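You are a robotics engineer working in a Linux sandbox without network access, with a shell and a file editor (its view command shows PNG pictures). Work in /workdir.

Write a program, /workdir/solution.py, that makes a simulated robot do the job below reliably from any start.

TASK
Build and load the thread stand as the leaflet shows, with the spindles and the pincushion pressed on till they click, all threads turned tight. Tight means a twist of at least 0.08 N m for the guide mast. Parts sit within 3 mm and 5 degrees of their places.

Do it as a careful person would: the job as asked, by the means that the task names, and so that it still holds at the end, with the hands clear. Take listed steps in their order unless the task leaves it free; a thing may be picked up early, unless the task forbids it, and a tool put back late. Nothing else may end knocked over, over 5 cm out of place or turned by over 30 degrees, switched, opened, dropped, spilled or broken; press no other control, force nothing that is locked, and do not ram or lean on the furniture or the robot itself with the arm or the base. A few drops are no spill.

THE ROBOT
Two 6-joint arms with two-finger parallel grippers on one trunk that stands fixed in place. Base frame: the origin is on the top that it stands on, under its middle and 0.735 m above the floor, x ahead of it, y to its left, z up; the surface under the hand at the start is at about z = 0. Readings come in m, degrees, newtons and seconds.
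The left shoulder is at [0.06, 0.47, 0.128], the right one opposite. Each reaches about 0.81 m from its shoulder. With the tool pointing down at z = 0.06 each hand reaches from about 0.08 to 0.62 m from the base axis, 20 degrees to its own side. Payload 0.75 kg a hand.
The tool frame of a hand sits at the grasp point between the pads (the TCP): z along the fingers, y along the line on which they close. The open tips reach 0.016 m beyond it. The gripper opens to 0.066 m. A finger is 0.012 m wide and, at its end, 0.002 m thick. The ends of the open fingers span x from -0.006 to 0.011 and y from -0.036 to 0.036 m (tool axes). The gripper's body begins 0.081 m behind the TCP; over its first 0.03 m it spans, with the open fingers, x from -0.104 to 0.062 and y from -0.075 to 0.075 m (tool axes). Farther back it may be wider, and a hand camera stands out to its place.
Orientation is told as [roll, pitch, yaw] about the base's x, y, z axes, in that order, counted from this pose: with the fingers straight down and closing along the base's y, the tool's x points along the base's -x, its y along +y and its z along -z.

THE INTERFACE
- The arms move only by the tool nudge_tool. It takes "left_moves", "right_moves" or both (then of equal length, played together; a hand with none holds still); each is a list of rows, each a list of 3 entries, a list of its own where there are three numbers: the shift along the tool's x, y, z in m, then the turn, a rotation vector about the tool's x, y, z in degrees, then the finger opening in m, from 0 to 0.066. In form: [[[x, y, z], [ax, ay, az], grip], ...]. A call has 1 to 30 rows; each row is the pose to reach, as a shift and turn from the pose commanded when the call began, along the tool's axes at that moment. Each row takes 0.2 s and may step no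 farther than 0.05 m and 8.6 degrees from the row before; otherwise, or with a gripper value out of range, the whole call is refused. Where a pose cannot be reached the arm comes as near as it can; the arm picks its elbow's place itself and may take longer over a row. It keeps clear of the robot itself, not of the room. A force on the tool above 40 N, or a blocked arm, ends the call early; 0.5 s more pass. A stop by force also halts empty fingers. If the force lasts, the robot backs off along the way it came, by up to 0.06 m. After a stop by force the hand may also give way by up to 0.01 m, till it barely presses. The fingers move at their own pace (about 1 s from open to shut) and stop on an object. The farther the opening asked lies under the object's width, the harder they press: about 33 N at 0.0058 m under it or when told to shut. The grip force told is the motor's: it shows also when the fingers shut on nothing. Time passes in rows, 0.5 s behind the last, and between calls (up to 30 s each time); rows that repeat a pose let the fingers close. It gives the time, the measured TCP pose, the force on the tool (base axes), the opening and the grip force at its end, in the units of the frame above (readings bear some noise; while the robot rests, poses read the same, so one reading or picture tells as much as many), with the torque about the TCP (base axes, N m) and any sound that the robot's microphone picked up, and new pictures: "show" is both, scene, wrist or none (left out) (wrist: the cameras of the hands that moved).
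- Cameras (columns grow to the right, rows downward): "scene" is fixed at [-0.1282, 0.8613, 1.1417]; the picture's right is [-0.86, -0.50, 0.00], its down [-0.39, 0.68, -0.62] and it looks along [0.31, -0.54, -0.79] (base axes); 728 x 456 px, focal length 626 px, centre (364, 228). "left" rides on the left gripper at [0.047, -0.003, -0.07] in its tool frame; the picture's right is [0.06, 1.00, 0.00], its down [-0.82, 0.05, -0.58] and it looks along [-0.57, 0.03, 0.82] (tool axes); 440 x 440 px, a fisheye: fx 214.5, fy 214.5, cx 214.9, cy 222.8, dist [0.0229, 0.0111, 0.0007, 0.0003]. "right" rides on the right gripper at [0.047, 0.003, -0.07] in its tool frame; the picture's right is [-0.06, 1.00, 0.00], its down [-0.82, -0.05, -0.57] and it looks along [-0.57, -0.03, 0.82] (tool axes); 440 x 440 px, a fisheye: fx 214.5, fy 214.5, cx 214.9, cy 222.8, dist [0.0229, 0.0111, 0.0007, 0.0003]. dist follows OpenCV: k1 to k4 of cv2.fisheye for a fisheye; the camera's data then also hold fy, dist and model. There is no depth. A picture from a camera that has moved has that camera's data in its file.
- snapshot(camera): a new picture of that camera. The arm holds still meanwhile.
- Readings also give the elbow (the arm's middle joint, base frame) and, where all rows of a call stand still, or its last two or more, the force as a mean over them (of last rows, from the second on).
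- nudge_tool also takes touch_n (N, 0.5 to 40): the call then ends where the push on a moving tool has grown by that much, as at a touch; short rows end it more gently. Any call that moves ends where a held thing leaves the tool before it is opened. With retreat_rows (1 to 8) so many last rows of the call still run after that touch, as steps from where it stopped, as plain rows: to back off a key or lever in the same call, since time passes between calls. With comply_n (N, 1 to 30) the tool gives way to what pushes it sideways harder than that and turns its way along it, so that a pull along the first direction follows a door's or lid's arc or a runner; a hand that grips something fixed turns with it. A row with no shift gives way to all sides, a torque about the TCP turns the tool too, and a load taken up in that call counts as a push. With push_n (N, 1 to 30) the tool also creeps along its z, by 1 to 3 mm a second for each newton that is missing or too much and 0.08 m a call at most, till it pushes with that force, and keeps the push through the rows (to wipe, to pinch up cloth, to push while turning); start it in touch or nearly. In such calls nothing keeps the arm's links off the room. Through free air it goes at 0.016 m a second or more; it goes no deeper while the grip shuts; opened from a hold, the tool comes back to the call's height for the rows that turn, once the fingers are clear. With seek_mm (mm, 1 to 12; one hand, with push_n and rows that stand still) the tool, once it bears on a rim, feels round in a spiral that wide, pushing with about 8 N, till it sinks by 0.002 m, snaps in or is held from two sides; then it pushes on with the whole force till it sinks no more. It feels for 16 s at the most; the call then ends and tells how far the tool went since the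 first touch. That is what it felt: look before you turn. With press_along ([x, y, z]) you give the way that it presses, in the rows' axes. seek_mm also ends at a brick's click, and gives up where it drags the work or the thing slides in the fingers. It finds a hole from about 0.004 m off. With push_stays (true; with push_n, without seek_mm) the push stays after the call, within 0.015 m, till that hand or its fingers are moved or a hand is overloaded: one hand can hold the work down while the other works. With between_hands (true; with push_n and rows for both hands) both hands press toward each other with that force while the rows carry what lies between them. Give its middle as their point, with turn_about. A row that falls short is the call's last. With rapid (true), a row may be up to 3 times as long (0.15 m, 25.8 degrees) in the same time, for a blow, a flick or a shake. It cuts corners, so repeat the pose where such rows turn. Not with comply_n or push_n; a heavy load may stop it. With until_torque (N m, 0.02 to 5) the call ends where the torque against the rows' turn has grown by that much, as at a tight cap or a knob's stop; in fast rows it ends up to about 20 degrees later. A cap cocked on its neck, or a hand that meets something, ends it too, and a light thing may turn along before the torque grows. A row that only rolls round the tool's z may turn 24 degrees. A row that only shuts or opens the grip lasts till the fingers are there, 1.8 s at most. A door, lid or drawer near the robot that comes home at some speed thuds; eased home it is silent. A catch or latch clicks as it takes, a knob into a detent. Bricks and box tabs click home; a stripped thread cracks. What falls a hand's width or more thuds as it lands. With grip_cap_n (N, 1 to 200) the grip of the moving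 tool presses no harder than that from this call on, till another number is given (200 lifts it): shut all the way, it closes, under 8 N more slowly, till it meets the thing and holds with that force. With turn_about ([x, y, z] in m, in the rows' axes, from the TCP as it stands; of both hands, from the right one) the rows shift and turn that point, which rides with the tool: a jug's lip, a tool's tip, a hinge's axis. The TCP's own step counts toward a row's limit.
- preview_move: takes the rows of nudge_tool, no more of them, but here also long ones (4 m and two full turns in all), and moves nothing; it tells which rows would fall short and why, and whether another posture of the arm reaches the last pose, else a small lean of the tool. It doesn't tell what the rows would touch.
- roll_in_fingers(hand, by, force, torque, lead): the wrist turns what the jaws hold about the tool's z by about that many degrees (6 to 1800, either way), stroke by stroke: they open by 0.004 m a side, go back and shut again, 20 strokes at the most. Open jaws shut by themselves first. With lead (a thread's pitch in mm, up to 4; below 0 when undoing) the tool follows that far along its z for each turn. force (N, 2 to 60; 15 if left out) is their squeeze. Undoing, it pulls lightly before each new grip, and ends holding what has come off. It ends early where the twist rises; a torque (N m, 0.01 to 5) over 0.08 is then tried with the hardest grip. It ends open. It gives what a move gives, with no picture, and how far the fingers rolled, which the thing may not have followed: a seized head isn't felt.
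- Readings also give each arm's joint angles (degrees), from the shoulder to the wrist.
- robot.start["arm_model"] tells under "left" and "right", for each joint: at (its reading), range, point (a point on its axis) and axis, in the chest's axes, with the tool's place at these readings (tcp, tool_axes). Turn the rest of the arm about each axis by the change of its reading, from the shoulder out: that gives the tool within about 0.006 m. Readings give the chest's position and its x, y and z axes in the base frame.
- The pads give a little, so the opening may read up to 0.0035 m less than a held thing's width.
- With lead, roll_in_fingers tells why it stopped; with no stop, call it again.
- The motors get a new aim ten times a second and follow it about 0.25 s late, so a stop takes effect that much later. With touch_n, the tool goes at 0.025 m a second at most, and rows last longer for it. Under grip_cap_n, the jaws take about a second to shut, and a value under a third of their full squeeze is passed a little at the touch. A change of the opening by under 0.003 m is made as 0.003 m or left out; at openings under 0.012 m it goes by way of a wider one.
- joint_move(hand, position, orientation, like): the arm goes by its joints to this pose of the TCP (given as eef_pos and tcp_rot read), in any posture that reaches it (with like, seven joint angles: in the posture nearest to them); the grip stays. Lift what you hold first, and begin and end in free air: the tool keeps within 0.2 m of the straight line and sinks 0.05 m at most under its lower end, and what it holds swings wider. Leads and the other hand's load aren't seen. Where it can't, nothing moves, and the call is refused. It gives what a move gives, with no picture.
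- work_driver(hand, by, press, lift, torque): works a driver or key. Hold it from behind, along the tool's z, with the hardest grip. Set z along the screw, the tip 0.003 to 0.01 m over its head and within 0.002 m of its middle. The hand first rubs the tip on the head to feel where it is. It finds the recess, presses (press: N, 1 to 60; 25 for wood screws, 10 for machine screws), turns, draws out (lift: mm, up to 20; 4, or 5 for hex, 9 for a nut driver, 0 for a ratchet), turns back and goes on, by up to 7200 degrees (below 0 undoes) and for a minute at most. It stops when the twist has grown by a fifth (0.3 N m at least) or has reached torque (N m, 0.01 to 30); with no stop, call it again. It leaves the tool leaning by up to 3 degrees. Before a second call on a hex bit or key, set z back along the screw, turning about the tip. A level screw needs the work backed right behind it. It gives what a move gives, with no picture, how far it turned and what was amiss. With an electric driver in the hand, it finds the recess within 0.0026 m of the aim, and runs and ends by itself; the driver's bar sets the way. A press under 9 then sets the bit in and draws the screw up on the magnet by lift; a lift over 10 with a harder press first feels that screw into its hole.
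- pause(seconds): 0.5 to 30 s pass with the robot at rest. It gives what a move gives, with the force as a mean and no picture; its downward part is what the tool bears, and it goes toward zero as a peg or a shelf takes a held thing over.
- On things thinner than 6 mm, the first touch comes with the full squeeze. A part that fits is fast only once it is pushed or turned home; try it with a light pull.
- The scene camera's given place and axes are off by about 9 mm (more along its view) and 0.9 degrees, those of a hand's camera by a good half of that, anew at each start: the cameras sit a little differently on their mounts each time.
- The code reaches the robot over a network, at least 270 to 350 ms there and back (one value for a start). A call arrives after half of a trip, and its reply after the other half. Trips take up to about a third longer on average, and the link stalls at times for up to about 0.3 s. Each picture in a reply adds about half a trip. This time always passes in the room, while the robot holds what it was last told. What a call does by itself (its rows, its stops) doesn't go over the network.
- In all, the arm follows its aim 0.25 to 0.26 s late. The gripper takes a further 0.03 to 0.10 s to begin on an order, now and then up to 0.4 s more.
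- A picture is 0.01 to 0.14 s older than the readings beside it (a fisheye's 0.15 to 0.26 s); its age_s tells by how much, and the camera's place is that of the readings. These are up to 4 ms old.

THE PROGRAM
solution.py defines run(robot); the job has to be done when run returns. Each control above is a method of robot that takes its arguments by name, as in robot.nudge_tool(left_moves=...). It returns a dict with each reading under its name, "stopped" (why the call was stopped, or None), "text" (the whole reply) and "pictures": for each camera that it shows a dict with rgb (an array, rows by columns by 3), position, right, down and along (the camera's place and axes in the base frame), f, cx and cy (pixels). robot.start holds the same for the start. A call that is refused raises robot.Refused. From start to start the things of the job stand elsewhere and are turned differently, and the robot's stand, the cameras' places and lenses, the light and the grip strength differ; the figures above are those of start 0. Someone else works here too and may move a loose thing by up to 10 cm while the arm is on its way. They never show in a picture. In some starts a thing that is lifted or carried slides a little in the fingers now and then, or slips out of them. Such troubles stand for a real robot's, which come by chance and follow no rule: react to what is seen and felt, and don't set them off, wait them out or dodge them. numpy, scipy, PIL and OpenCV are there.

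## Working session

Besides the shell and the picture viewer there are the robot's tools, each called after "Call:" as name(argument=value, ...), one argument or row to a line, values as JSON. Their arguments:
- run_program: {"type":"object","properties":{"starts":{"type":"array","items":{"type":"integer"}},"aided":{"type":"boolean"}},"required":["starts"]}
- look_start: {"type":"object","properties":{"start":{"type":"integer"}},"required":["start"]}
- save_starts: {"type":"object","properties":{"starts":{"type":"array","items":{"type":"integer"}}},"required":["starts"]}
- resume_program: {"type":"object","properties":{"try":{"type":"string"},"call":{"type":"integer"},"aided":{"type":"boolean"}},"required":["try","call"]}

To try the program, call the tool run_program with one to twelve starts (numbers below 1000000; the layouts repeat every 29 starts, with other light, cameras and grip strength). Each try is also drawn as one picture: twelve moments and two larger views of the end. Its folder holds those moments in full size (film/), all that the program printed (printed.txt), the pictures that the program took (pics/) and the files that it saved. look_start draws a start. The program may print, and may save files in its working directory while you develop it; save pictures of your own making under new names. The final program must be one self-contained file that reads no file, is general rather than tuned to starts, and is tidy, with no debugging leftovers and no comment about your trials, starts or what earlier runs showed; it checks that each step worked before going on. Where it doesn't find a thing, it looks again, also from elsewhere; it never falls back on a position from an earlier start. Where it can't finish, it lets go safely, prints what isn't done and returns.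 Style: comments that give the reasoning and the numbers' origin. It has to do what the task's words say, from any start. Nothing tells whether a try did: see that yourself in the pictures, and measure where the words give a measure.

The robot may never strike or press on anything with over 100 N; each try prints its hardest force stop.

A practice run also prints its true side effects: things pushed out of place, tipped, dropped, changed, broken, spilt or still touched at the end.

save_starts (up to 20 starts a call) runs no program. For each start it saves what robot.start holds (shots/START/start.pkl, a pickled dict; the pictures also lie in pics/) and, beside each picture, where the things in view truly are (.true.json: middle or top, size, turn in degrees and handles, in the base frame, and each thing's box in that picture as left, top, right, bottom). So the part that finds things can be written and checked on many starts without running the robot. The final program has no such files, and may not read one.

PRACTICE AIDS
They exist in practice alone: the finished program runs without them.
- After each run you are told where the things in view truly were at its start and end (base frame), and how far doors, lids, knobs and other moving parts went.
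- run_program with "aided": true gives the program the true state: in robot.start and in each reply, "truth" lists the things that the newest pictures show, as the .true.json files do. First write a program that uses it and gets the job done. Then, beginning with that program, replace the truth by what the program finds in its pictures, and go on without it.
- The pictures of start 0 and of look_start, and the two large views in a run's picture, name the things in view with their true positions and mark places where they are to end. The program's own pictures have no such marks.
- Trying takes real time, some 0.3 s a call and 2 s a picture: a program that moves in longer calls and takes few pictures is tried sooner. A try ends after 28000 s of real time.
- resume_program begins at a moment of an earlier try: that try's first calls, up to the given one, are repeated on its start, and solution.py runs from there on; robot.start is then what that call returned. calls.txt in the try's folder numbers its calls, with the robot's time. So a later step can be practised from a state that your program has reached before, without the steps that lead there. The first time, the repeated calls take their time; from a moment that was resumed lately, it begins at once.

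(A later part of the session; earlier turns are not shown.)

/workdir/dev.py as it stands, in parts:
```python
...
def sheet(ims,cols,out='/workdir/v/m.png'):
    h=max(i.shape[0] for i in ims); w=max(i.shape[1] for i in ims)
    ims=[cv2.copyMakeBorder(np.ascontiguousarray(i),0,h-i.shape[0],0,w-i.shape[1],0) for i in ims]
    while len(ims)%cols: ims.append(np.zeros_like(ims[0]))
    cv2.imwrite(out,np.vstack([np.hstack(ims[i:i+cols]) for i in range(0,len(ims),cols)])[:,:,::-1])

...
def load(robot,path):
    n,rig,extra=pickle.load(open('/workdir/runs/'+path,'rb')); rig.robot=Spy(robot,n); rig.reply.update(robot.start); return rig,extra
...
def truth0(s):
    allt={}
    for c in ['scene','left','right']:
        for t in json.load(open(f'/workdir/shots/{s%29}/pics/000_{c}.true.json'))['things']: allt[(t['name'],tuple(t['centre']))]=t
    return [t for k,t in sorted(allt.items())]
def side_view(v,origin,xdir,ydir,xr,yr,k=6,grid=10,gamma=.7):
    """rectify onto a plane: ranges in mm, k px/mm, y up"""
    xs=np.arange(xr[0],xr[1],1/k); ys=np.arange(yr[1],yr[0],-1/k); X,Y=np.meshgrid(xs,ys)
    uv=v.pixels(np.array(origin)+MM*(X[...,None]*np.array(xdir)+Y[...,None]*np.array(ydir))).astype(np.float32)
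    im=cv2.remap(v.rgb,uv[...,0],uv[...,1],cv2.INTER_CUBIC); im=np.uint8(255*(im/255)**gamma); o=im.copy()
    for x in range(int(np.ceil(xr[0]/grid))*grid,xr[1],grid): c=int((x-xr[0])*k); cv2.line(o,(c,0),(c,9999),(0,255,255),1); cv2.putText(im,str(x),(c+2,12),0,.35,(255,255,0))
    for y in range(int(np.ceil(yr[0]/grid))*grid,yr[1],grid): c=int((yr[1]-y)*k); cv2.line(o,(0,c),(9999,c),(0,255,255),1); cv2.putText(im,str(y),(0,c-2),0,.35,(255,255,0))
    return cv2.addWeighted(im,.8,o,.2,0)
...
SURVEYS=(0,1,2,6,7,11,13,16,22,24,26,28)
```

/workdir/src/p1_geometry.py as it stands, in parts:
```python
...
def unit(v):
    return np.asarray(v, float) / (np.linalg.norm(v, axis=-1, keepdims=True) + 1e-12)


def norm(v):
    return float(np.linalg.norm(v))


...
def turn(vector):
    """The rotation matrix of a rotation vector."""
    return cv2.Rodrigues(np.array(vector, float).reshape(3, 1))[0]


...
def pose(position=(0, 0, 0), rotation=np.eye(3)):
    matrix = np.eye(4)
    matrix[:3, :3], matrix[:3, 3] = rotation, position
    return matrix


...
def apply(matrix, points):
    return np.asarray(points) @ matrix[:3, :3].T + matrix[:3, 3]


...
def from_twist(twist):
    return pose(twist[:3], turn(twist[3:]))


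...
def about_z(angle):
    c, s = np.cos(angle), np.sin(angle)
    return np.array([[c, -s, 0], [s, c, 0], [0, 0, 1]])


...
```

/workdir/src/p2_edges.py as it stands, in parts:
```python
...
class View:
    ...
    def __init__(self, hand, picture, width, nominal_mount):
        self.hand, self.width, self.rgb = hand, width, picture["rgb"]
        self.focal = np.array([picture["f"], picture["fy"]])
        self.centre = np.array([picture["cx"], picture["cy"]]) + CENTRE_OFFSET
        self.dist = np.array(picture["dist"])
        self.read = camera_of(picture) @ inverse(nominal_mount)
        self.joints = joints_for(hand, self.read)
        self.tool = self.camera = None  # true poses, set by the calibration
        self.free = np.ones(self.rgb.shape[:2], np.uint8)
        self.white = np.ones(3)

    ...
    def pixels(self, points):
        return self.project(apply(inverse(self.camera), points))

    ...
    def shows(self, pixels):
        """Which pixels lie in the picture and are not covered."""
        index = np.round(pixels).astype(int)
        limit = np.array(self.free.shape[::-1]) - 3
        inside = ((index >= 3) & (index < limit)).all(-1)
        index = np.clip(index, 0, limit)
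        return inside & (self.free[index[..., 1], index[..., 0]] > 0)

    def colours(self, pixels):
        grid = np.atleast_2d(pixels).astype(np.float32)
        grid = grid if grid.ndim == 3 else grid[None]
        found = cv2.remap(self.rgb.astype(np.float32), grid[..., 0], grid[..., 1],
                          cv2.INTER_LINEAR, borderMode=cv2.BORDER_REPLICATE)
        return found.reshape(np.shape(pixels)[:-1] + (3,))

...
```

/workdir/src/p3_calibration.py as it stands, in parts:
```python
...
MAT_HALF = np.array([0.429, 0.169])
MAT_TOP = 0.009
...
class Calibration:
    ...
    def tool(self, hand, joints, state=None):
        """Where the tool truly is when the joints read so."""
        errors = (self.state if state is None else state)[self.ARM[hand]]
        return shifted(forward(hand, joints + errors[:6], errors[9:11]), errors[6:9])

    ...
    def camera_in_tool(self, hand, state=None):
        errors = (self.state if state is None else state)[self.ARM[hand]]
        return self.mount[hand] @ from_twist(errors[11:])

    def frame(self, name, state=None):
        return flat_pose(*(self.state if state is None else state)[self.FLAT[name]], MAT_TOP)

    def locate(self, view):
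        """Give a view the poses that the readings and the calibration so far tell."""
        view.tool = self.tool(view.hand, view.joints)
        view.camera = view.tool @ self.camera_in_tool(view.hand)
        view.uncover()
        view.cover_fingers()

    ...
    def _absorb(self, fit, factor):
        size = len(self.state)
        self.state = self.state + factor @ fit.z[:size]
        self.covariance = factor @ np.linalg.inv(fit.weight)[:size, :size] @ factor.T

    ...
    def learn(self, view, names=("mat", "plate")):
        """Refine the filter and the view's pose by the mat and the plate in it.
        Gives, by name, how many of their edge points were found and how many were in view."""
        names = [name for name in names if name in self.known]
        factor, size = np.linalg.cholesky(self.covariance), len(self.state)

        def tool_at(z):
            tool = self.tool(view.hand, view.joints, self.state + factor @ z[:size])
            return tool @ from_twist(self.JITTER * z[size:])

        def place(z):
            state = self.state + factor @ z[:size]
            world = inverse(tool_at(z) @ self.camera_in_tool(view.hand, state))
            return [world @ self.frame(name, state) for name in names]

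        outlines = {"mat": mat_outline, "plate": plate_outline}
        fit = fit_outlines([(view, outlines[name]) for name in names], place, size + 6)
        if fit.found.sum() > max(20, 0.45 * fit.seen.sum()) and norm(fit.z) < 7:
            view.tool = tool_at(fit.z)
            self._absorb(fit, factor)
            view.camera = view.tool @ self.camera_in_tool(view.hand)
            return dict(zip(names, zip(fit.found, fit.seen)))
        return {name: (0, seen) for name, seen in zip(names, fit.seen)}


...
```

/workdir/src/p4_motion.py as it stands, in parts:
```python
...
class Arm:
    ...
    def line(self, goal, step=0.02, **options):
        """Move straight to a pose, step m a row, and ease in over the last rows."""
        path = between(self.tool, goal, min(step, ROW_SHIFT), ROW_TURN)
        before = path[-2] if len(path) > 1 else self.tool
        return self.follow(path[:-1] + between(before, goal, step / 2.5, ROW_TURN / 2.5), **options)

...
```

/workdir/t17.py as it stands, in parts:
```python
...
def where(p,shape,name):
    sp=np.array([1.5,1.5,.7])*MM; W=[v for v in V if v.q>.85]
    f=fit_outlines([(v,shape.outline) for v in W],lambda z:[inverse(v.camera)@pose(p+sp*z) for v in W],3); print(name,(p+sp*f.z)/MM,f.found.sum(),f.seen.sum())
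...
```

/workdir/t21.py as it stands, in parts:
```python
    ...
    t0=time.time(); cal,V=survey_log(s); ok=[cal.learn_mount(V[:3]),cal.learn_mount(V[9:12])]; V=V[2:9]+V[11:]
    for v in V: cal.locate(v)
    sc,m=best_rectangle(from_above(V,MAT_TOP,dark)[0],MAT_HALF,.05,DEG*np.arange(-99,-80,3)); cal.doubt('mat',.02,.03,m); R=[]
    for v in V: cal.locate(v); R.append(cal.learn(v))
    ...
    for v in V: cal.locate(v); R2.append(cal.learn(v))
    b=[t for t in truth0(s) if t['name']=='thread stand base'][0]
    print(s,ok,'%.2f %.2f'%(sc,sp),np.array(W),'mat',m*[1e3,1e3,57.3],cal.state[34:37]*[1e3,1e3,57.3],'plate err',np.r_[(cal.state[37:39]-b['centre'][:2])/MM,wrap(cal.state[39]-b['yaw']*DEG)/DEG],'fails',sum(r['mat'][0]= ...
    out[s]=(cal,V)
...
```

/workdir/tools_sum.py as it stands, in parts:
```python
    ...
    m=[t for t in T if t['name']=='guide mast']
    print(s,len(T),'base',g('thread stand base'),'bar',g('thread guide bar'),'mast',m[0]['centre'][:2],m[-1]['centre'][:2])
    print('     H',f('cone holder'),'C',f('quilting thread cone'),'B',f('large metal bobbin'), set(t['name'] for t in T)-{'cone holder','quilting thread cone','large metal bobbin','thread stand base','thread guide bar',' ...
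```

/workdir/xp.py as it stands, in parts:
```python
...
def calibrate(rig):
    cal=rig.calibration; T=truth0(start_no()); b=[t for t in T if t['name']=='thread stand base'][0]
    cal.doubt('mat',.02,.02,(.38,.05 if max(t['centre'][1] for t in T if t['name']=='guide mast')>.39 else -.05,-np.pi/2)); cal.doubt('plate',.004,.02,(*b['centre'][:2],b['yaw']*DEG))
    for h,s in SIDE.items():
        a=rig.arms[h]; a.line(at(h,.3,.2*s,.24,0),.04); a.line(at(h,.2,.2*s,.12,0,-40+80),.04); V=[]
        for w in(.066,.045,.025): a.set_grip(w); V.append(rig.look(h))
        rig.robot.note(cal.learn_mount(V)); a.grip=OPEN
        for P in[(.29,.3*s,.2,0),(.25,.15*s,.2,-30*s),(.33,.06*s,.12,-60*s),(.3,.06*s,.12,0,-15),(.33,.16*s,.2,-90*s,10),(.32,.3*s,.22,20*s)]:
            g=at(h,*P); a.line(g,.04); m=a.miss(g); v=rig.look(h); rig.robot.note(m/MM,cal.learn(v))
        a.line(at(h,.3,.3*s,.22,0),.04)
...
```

View /workdir/v/m.png

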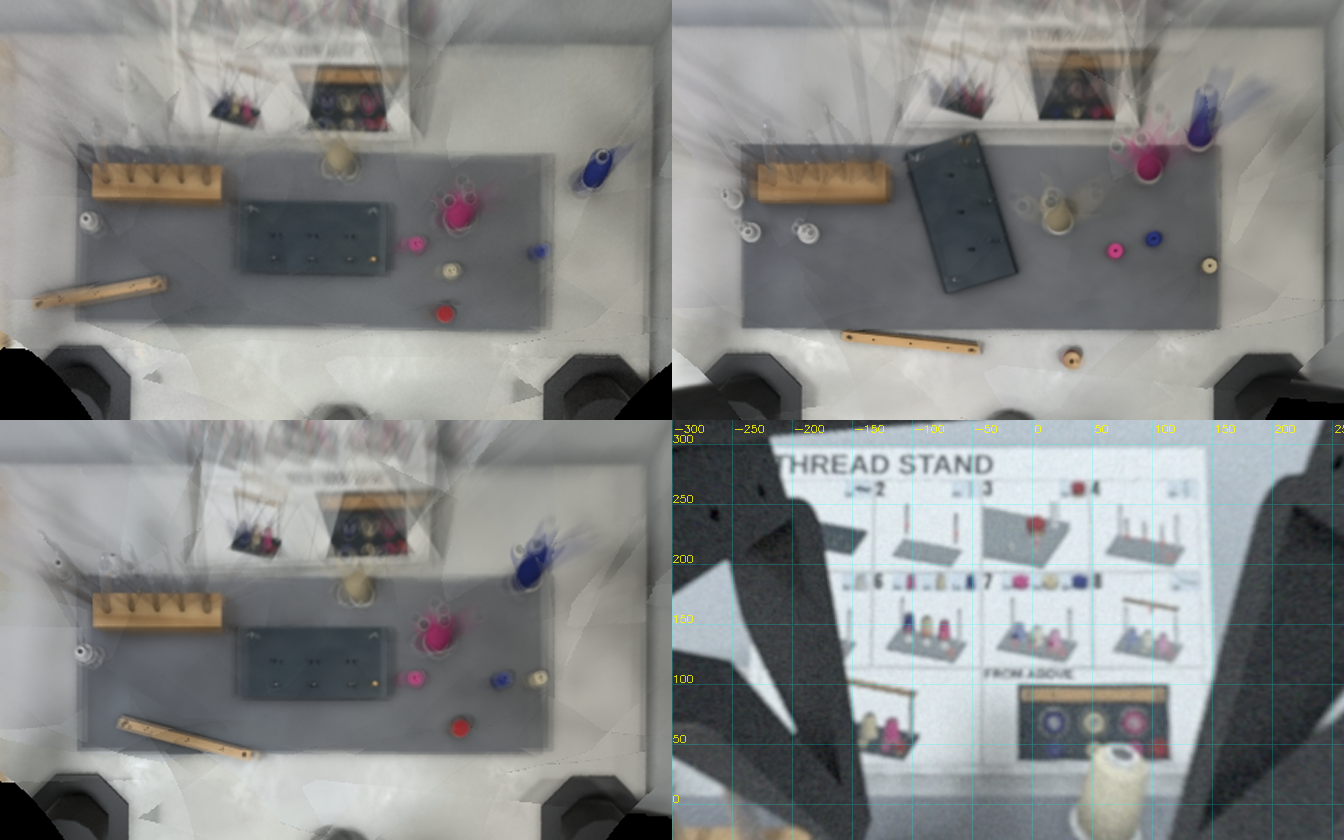

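```bash
cd /workdir && python3 - <<'E'
s=open('src/p3_calibration.py').read()
s=s.replace('''        view.tool = self.tool(view.hand, view.joints)
        view.camera''','''        view.tool = self.tool(view.hand, view.joints) @ view.jitter
        view.camera''')
s=s.replace('''            view.tool = tool_at(fit.z)
            self._absorb(fit, factor)
            view.camera = view.tool @ self.camera_in_tool(view.hand)
''','''            view.jitter = from_twist(self.JITTER * fit.z[size:])
            self._absorb(fit, factor)
            self.locate(view)
''')
open('src/p3_calibration.py','w').write(s)
s=open('src/p2_edges.py').read()
s=s.replace('''        self.tool = self.camera = None  # true poses, set by the calibration
''','''        self.tool = self.camera = None  # true poses, set by the calibration
        self.jitter = np.eye(4)  # what the calibration's model leaves over in this picture
''')
open('src/p2_edges.py','w').write(s)
s=open('t21.py').read().replace("    b=[t for","    for v in V: cal.locate(v)\n    b=[t for").replace("    print(s,ok","    if 0: print(s,ok"); open('t21.py','w').write(s)
E
python3 t21.py; cat > t23.py <<'E'
from dev import *
from scipy.optimize import minimize
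S=pickle.load(open('surv.pkl','rb'))
def plane(cal,p):
    M=cal.frame('mat'); return M@pose([0,MAT_HALF[1]+p[0],-MAT_TOP],about_z(p[2])@turn(-p[1]*EX))
def rect(V,P,step=.003):
    X,Z=np.meshgrid(np.arange(-.33,.27,step),np.arange(.36,-.02,-step)); pts=apply(P,np.dstack([X,0*X,Z])); I=[];W=[]
    for v in V:
        px=v.pixels(pts).astype(np.float32); W.append(v.shows(px)); L=np.log(cv2.remap(v.rgb,px,None,1).astype(np.float32).mean(2)+5); I.append(L)
    return np.array(I),np.array(W),X,Z
ims=[]
for s in SURVEYS:
    cal,V=S[s]; V=[V[i] for i in(0,1,3,4,7,8,10,11)]
    def cost(p):
        I,W,X,Z=rect(V,plane(cal,p*[.01,.05,.02])); I=np.array([i-cv2.GaussianBlur(i,(0,0),5) for i in I]); W=W&(abs(X+.03)<.15)&(Z>.05)&(Z<.25)
        m=(I*W).sum(0)/(W.sum(0)+1e-6); return (((I-m)**2)*W).sum()/((I**2)*W).sum()
    r=minimize(cost,[3,6,0],method='Nelder-Mead',options=dict(maxfev=70,initial_simplex=[[3,6,0],[4.5,6,0],[3,8,0],[3,6,1.5]])); p=r.x*[.01,.05,.02]
    I,W,X,Z=rect(V,plane(cal,p),.002); m=(I*W).sum(0)/(W.sum(0)+1e-6); im=np.uint8(np.clip(np.exp(m),0,255))
    d=cv2.blur(np.where(W.any(0),m,9).astype(np.float32),(62,32)); d[:100]=9; j=np.unravel_index(d.argmin(),d.shape)
    print(s,'gap %.0f lean %.1f yaw %.1f'%(p[0]*1e3,p[1]/DEG,p[2]/DEG),'%.2f'%r.fun,'panel',X[j].round(3),Z[j].round(3),cal.state[34:36].round(3).tolist()); ims.append(np.dstack([im]*3))
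sheet(ims,4)
E
python3 t23.py
```

```text
0 gap 26 lean 30.2 yaw 1.2 0.07 panel 0.158 0.05 [0.381, 0.048]
1 gap 27 lean 29.9 yaw -0.3 0.07 panel 0.102 0.05 [0.378, 0.045]
2 gap 36 lean 29.8 yaw 0.1 0.07 panel 0.098 0.048 [0.381, -0.045]
6 gap 31 lean 29.7 yaw 0.5 0.06 panel 0.094 0.052 [0.381, 0.052]
7 gap 28 lean 30.3 yaw -1.0 0.06 panel 0.072 0.052 [0.382, -0.004]
11 gap 23 lean 30.3 yaw 0.5 0.07 panel 0.106 0.05 [0.372, 0.06]
13 gap 31 lean 29.3 yaw -1.2 0.08 panel 0.102 0.048 [0.371, 0.069]
16 gap 24 lean 29.8 yaw -0.7 0.07 panel 0.118 0.05 [0.377, 0.047]
22 gap 25 lean 30.4 yaw -0.1 0.09 panel 0.058 0.052 [0.382, 0.042]
24 gap 22 lean 30.0 yaw 1.7 0.08 panel 0.098 0.052 [0.371, 0.039]
26 gap 32 lean 30.0 yaw -0.3 0.08 panel 0.178 0.05 [0.378, 0.049]
28 gap 25 lean 29.6 yaw -0.4 0.07 panel 0.09 0.05 [0.373, 0.038]
```

View /workdir/v/m.png

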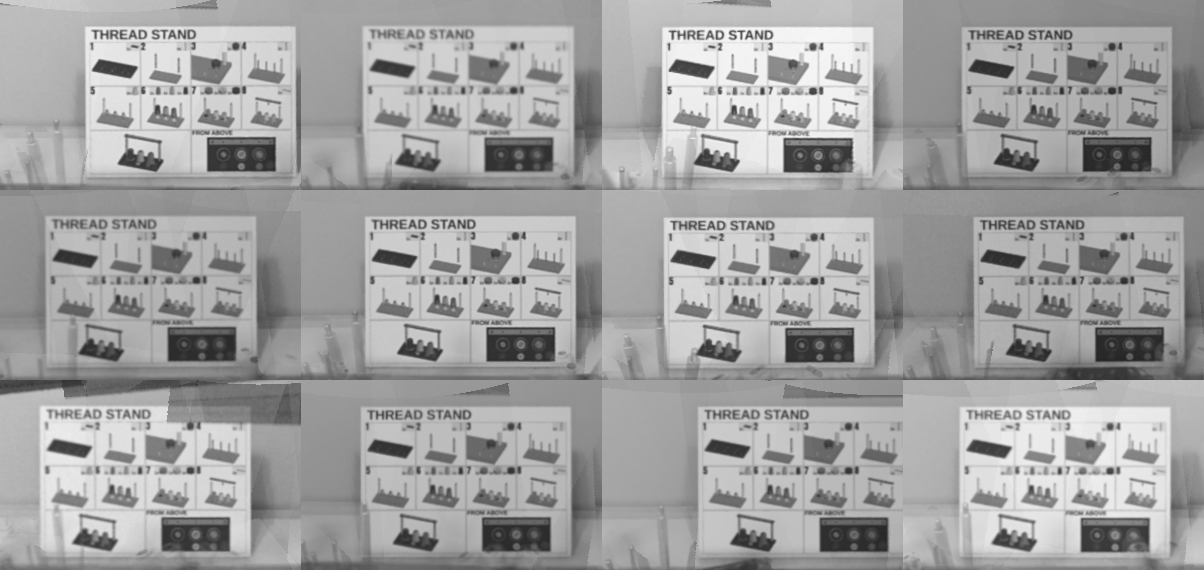

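```bash
cd /workdir && cat > t24.py <<'E'
from dev import *
S=pickle.load(open('surv.pkl','rb'))
def matcol(cal,v):
    P=apply(cal.frame('mat'),np.c_[(np.random.default_rng(0).random((1500,2))*2-1)*MAT_HALF,np.zeros(1500)]); px=v.pixels(P); return np.median(v.colours(px[v.shows(px)]),0)
im=np.full((700,900,3),255,np.uint8); rng=np.random.default_rng(0)
f=lambda a,b:(int(330+a*300),int(380-b*200))
for a in np.arange(-1,2,.25): cv2.line(im,f(a,-2),f(a,2),(220,220,220)); cv2.putText(im,'%.2f'%a,f(a,-1.5),0,.35,(0,0,0))
for b in np.arange(-1.5,2,.25): cv2.line(im,f(-2,b),f(2,b),(220,220,220)); cv2.putText(im,'%.2f'%b,f(-1.05,b),0,.35,(0,0,0))
col={'quilting thread cone':(255,0,0),'large metal bobbin':(0,0,255),'thread guide bar':(0,160,0),'cone holder':(0,0,0),'rack':(0,220,220),'red':(200,0,200),'thread stand base':(255,160,0)}
for s in SURVEYS:
    cal,V=S[s]; T=truth0(s); b=[t for t in T if t['name']=='thread stand base'][0]; off=np.r_[cal.state[37:39]-b['centre'][:2],0]
    cast={h:np.median([c/c.mean() for c in[matcol(cal,v) for v in V if v.hand==h]],0) for h in SIDE}
    m=np.mean([t['centre'] for t in T if t['name']=='guide mast'],0); T=T+[dict(name='rack',centre=[m[0]-.015,m[1],.034])]
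    if s==28: T+=[dict(name='red',centre=[.269,-.065,.023])]*4
    for t in T:
        if t['name'] not in col: continue
        P=np.array(t['centre'])+off+rng.normal(size=(5,3))*[.004,.004,.002]
        for v in V:
            px=v.pixels(P)
            if norm(P[0]-v.camera[:3,3])>.42: continue
            for c in v.colours(px)[v.shows(px)]/cast[v.hand]:
                k=c.mean()+8; cv2.circle(im,f((c[0]-c[1])/k,(c[2]-(c[0]+c[1])/2)/k),1,col[t['name']],-1)
sheet([im],1)
E
python3 t24.py
```

```text
(no output)
```

View /workdir/v/m.png

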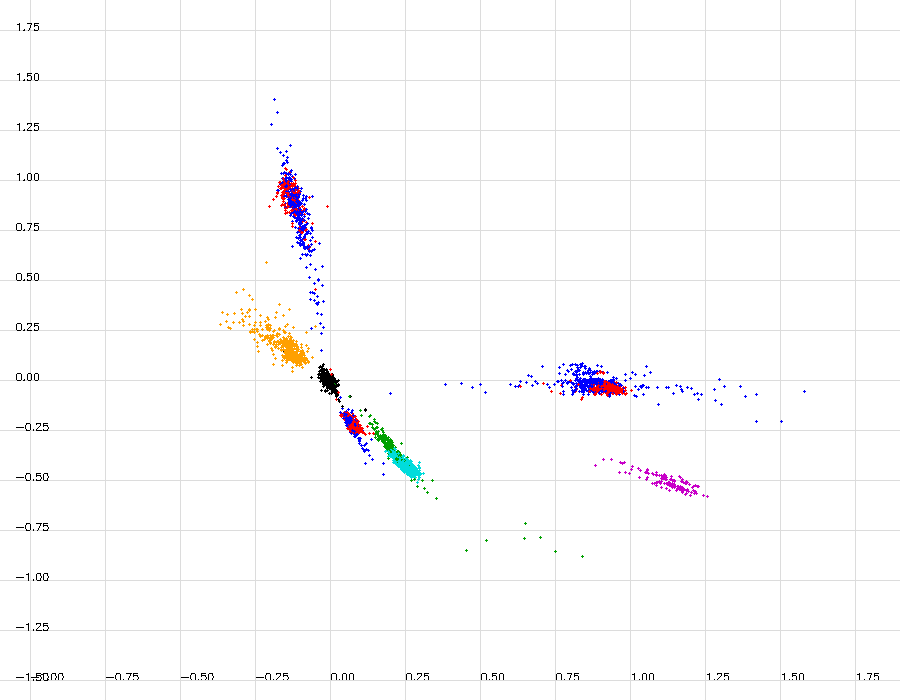

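```bash
cd /workdir && sed -n 1,26p t13.py | cut -c1-240; cat > t25.py <<'E'
from dev import *
S=pickle.load(open('surv.pkl','rb'))
V=[v for t,v in pickle.load(open('runs/010_start4/views.pkl','rb'))]
ims=[]
def sv(v,p,xr,yr,k,g=5):
    d=unit(np.r_[(np.array(p)-v.camera[:3,3])[:2],0]); e=(v.camera[:3,3]-p); print('elev',np.degrees(np.arcsin(unit(e)[2])),norm(e)); return side_view(v,p,np.cross(d,UP),UP,xr,yr,k,g)
ims.append(sv(V[6],np.array([.427,-.341,.009]),(-35,35),(-20,90),4,10))
ims.append(sv(V[1],np.array([.265,-.202,.009]),(-28,28),(-15,45),7))
cal,W=S[26]; ims.append(side_view(W[6],[.187,.175,.014],-EY,EX,(-140,140),(-40,40),2.2,10))
cal,W=S[6]; ims.append(side_view(W[5],[.47,.332,.034],-EY,EX,(-140,140),(-50,50),2.2,10))
ims[2]=np.vstack([ims[2],ims[3]]); cal,W=S[7]
sheet(ims[:3],3)
E
python3 t25.py
```

```text
from dev import *
from scipy.optimize import minimize
V=[v for t,v in pickle.load(open('runs/010_start4/views.pkl','rb'))]
def fit_shape(make,theta,inst,names,iters=4):
    """inst: list of (pose, [views]); per-view small shifts are refit each round"""
    theta=np.array(theta,float); inst=[[(M.copy(),v) for v in vs] for M,vs in inst]; items=[x for l in inst for x in l]
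    for it in range(iters):
        S=make(*theta)
        for k,(M,v) in enumerate(items):
            sp=np.array([2,2,.3])*MM*(1 if it==0 else .4); C=inverse(v.camera)
            f=fit_outlines([(v,S.outline)],lambda z:[C@shifted(M,sp*z)],3,it==0); items[k]=(shifted(M,sp*f.z),v)
        def score(t):
            S=make(*t); s=0
            for M,v in items:
                st,_=edge_profiles(v,inverse(v.camera)@M,S.outline,1); s+=np.tanh(np.maximum(st[:,1:4].mean(1),0)/.15).mean() if len(st) else 0
            return s
        for step in(.4,.2,.1):
            for j in range(len(theta)):
                c=[theta+np.eye(len(theta))[j]*step*k for k in(-2,-1,0,1,2)]; theta=c[int(np.argmax([score(t) for t in c]))]
    print(dict(zip(names.split(),theta.round(1).tolist())))
    S=make(*theta)
    return [overlay(v,[(M,S.outline)],5,(*v.pixels(apply(M,(0,0,S.heights.max()/2))),36)) if S.heights.max()<.04 else overlay(v,[(M,S.outline)],2.5,(*v.pixels(apply(M,(0,0,S.heights.max()/2))),72)) for M,v in items]
def P(x,y,z=9): return pose(np.array([x,y,z])*MM)
PINK=(-.45,.8,-.2,0); RED=(-.8,.5,.3,0); BEIGE=(-.9,0,.9,0); WOOD=(-.8,0,.8,0); BLUE=(.6,.3,-.9,0)
ims=[]
if __name__=='__main__':
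elev 60.439286496695885 0.18622335206652527
elev 69.21136382373156 0.1463976765002913
```

View /workdir/v/m.png

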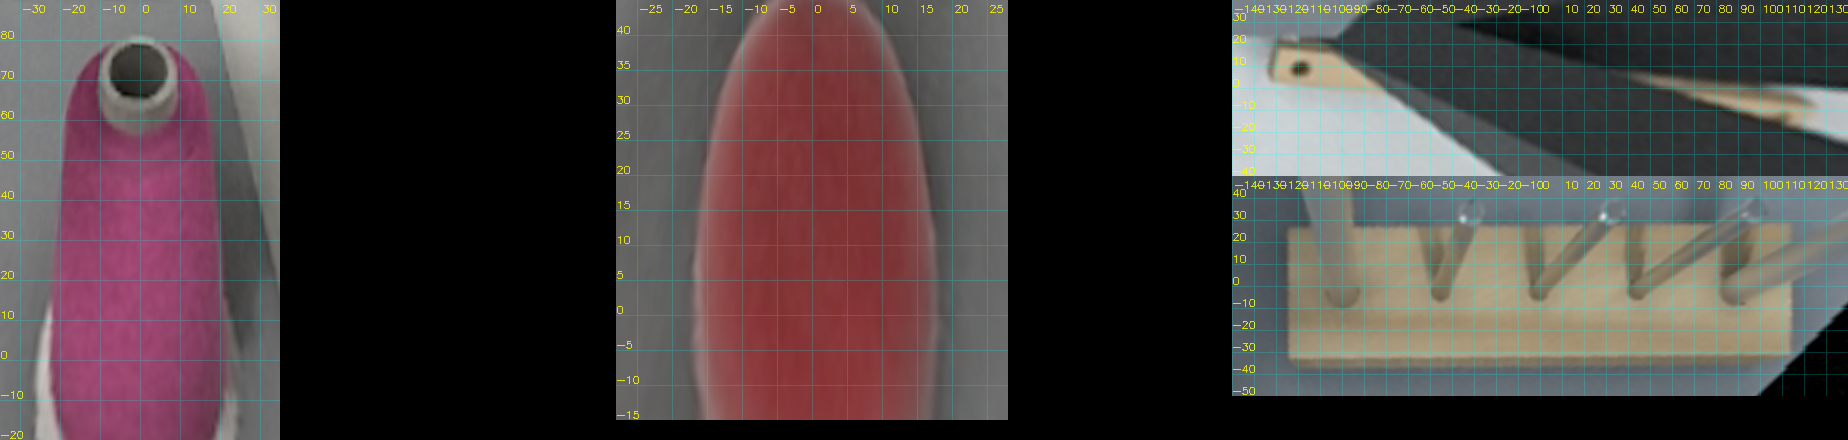

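```bash
cd /workdir && ls && wc -l src/*.py *.py
```

```text
V.pkl
__pycache__
cal.pkl
dev.py
geo.py
mont.py
pics
runs
shots
solution.py
src
start0
surv.pkl
t1.py
t10.py
t11.py
t12.py
t13.py
t14.py
t15.py
t16.py
t17.py
t18.py
t19.py
t2.py
t20.py
t21.py
t22.py
t23.py
t24.py
t25.py
t3.py
t4.py
t5.py
t6.py
t7.py
t8.py
t9.py
tools_sum.py
v
vis.py
xp.py
  151 src/p1_geometry.py
  231 src/p2_edges.py
   52 src/p2b_shapes.py
  153 src/p3_calibration.py
   32 src/p3b_finding.py
  134 src/p4_motion.py
   78 dev.py
   55 geo.py
   16 mont.py
   11 solution.py
   15 t1.py
    6 t10.py
    9 t11.py
   18 t12.py
   31 t13.py
   21 t14.py
    3 t15.py
   11 t16.py
   28 t17.py
   18 t18.py
   11 t19.py
   22 t2.py
    5 t20.py
   23 t21.py
   15 t22.py
   21 t23.py
   23 t24.py
   12 t25.py
   52 t3.py
   27 t4.py
   35 t5.py
   37 t6.py
   26 t7.py
   35 t8.py
   15 t9.py
   15 tools_sum.py
   89 vis.py
   92 xp.py
 1628 total
```

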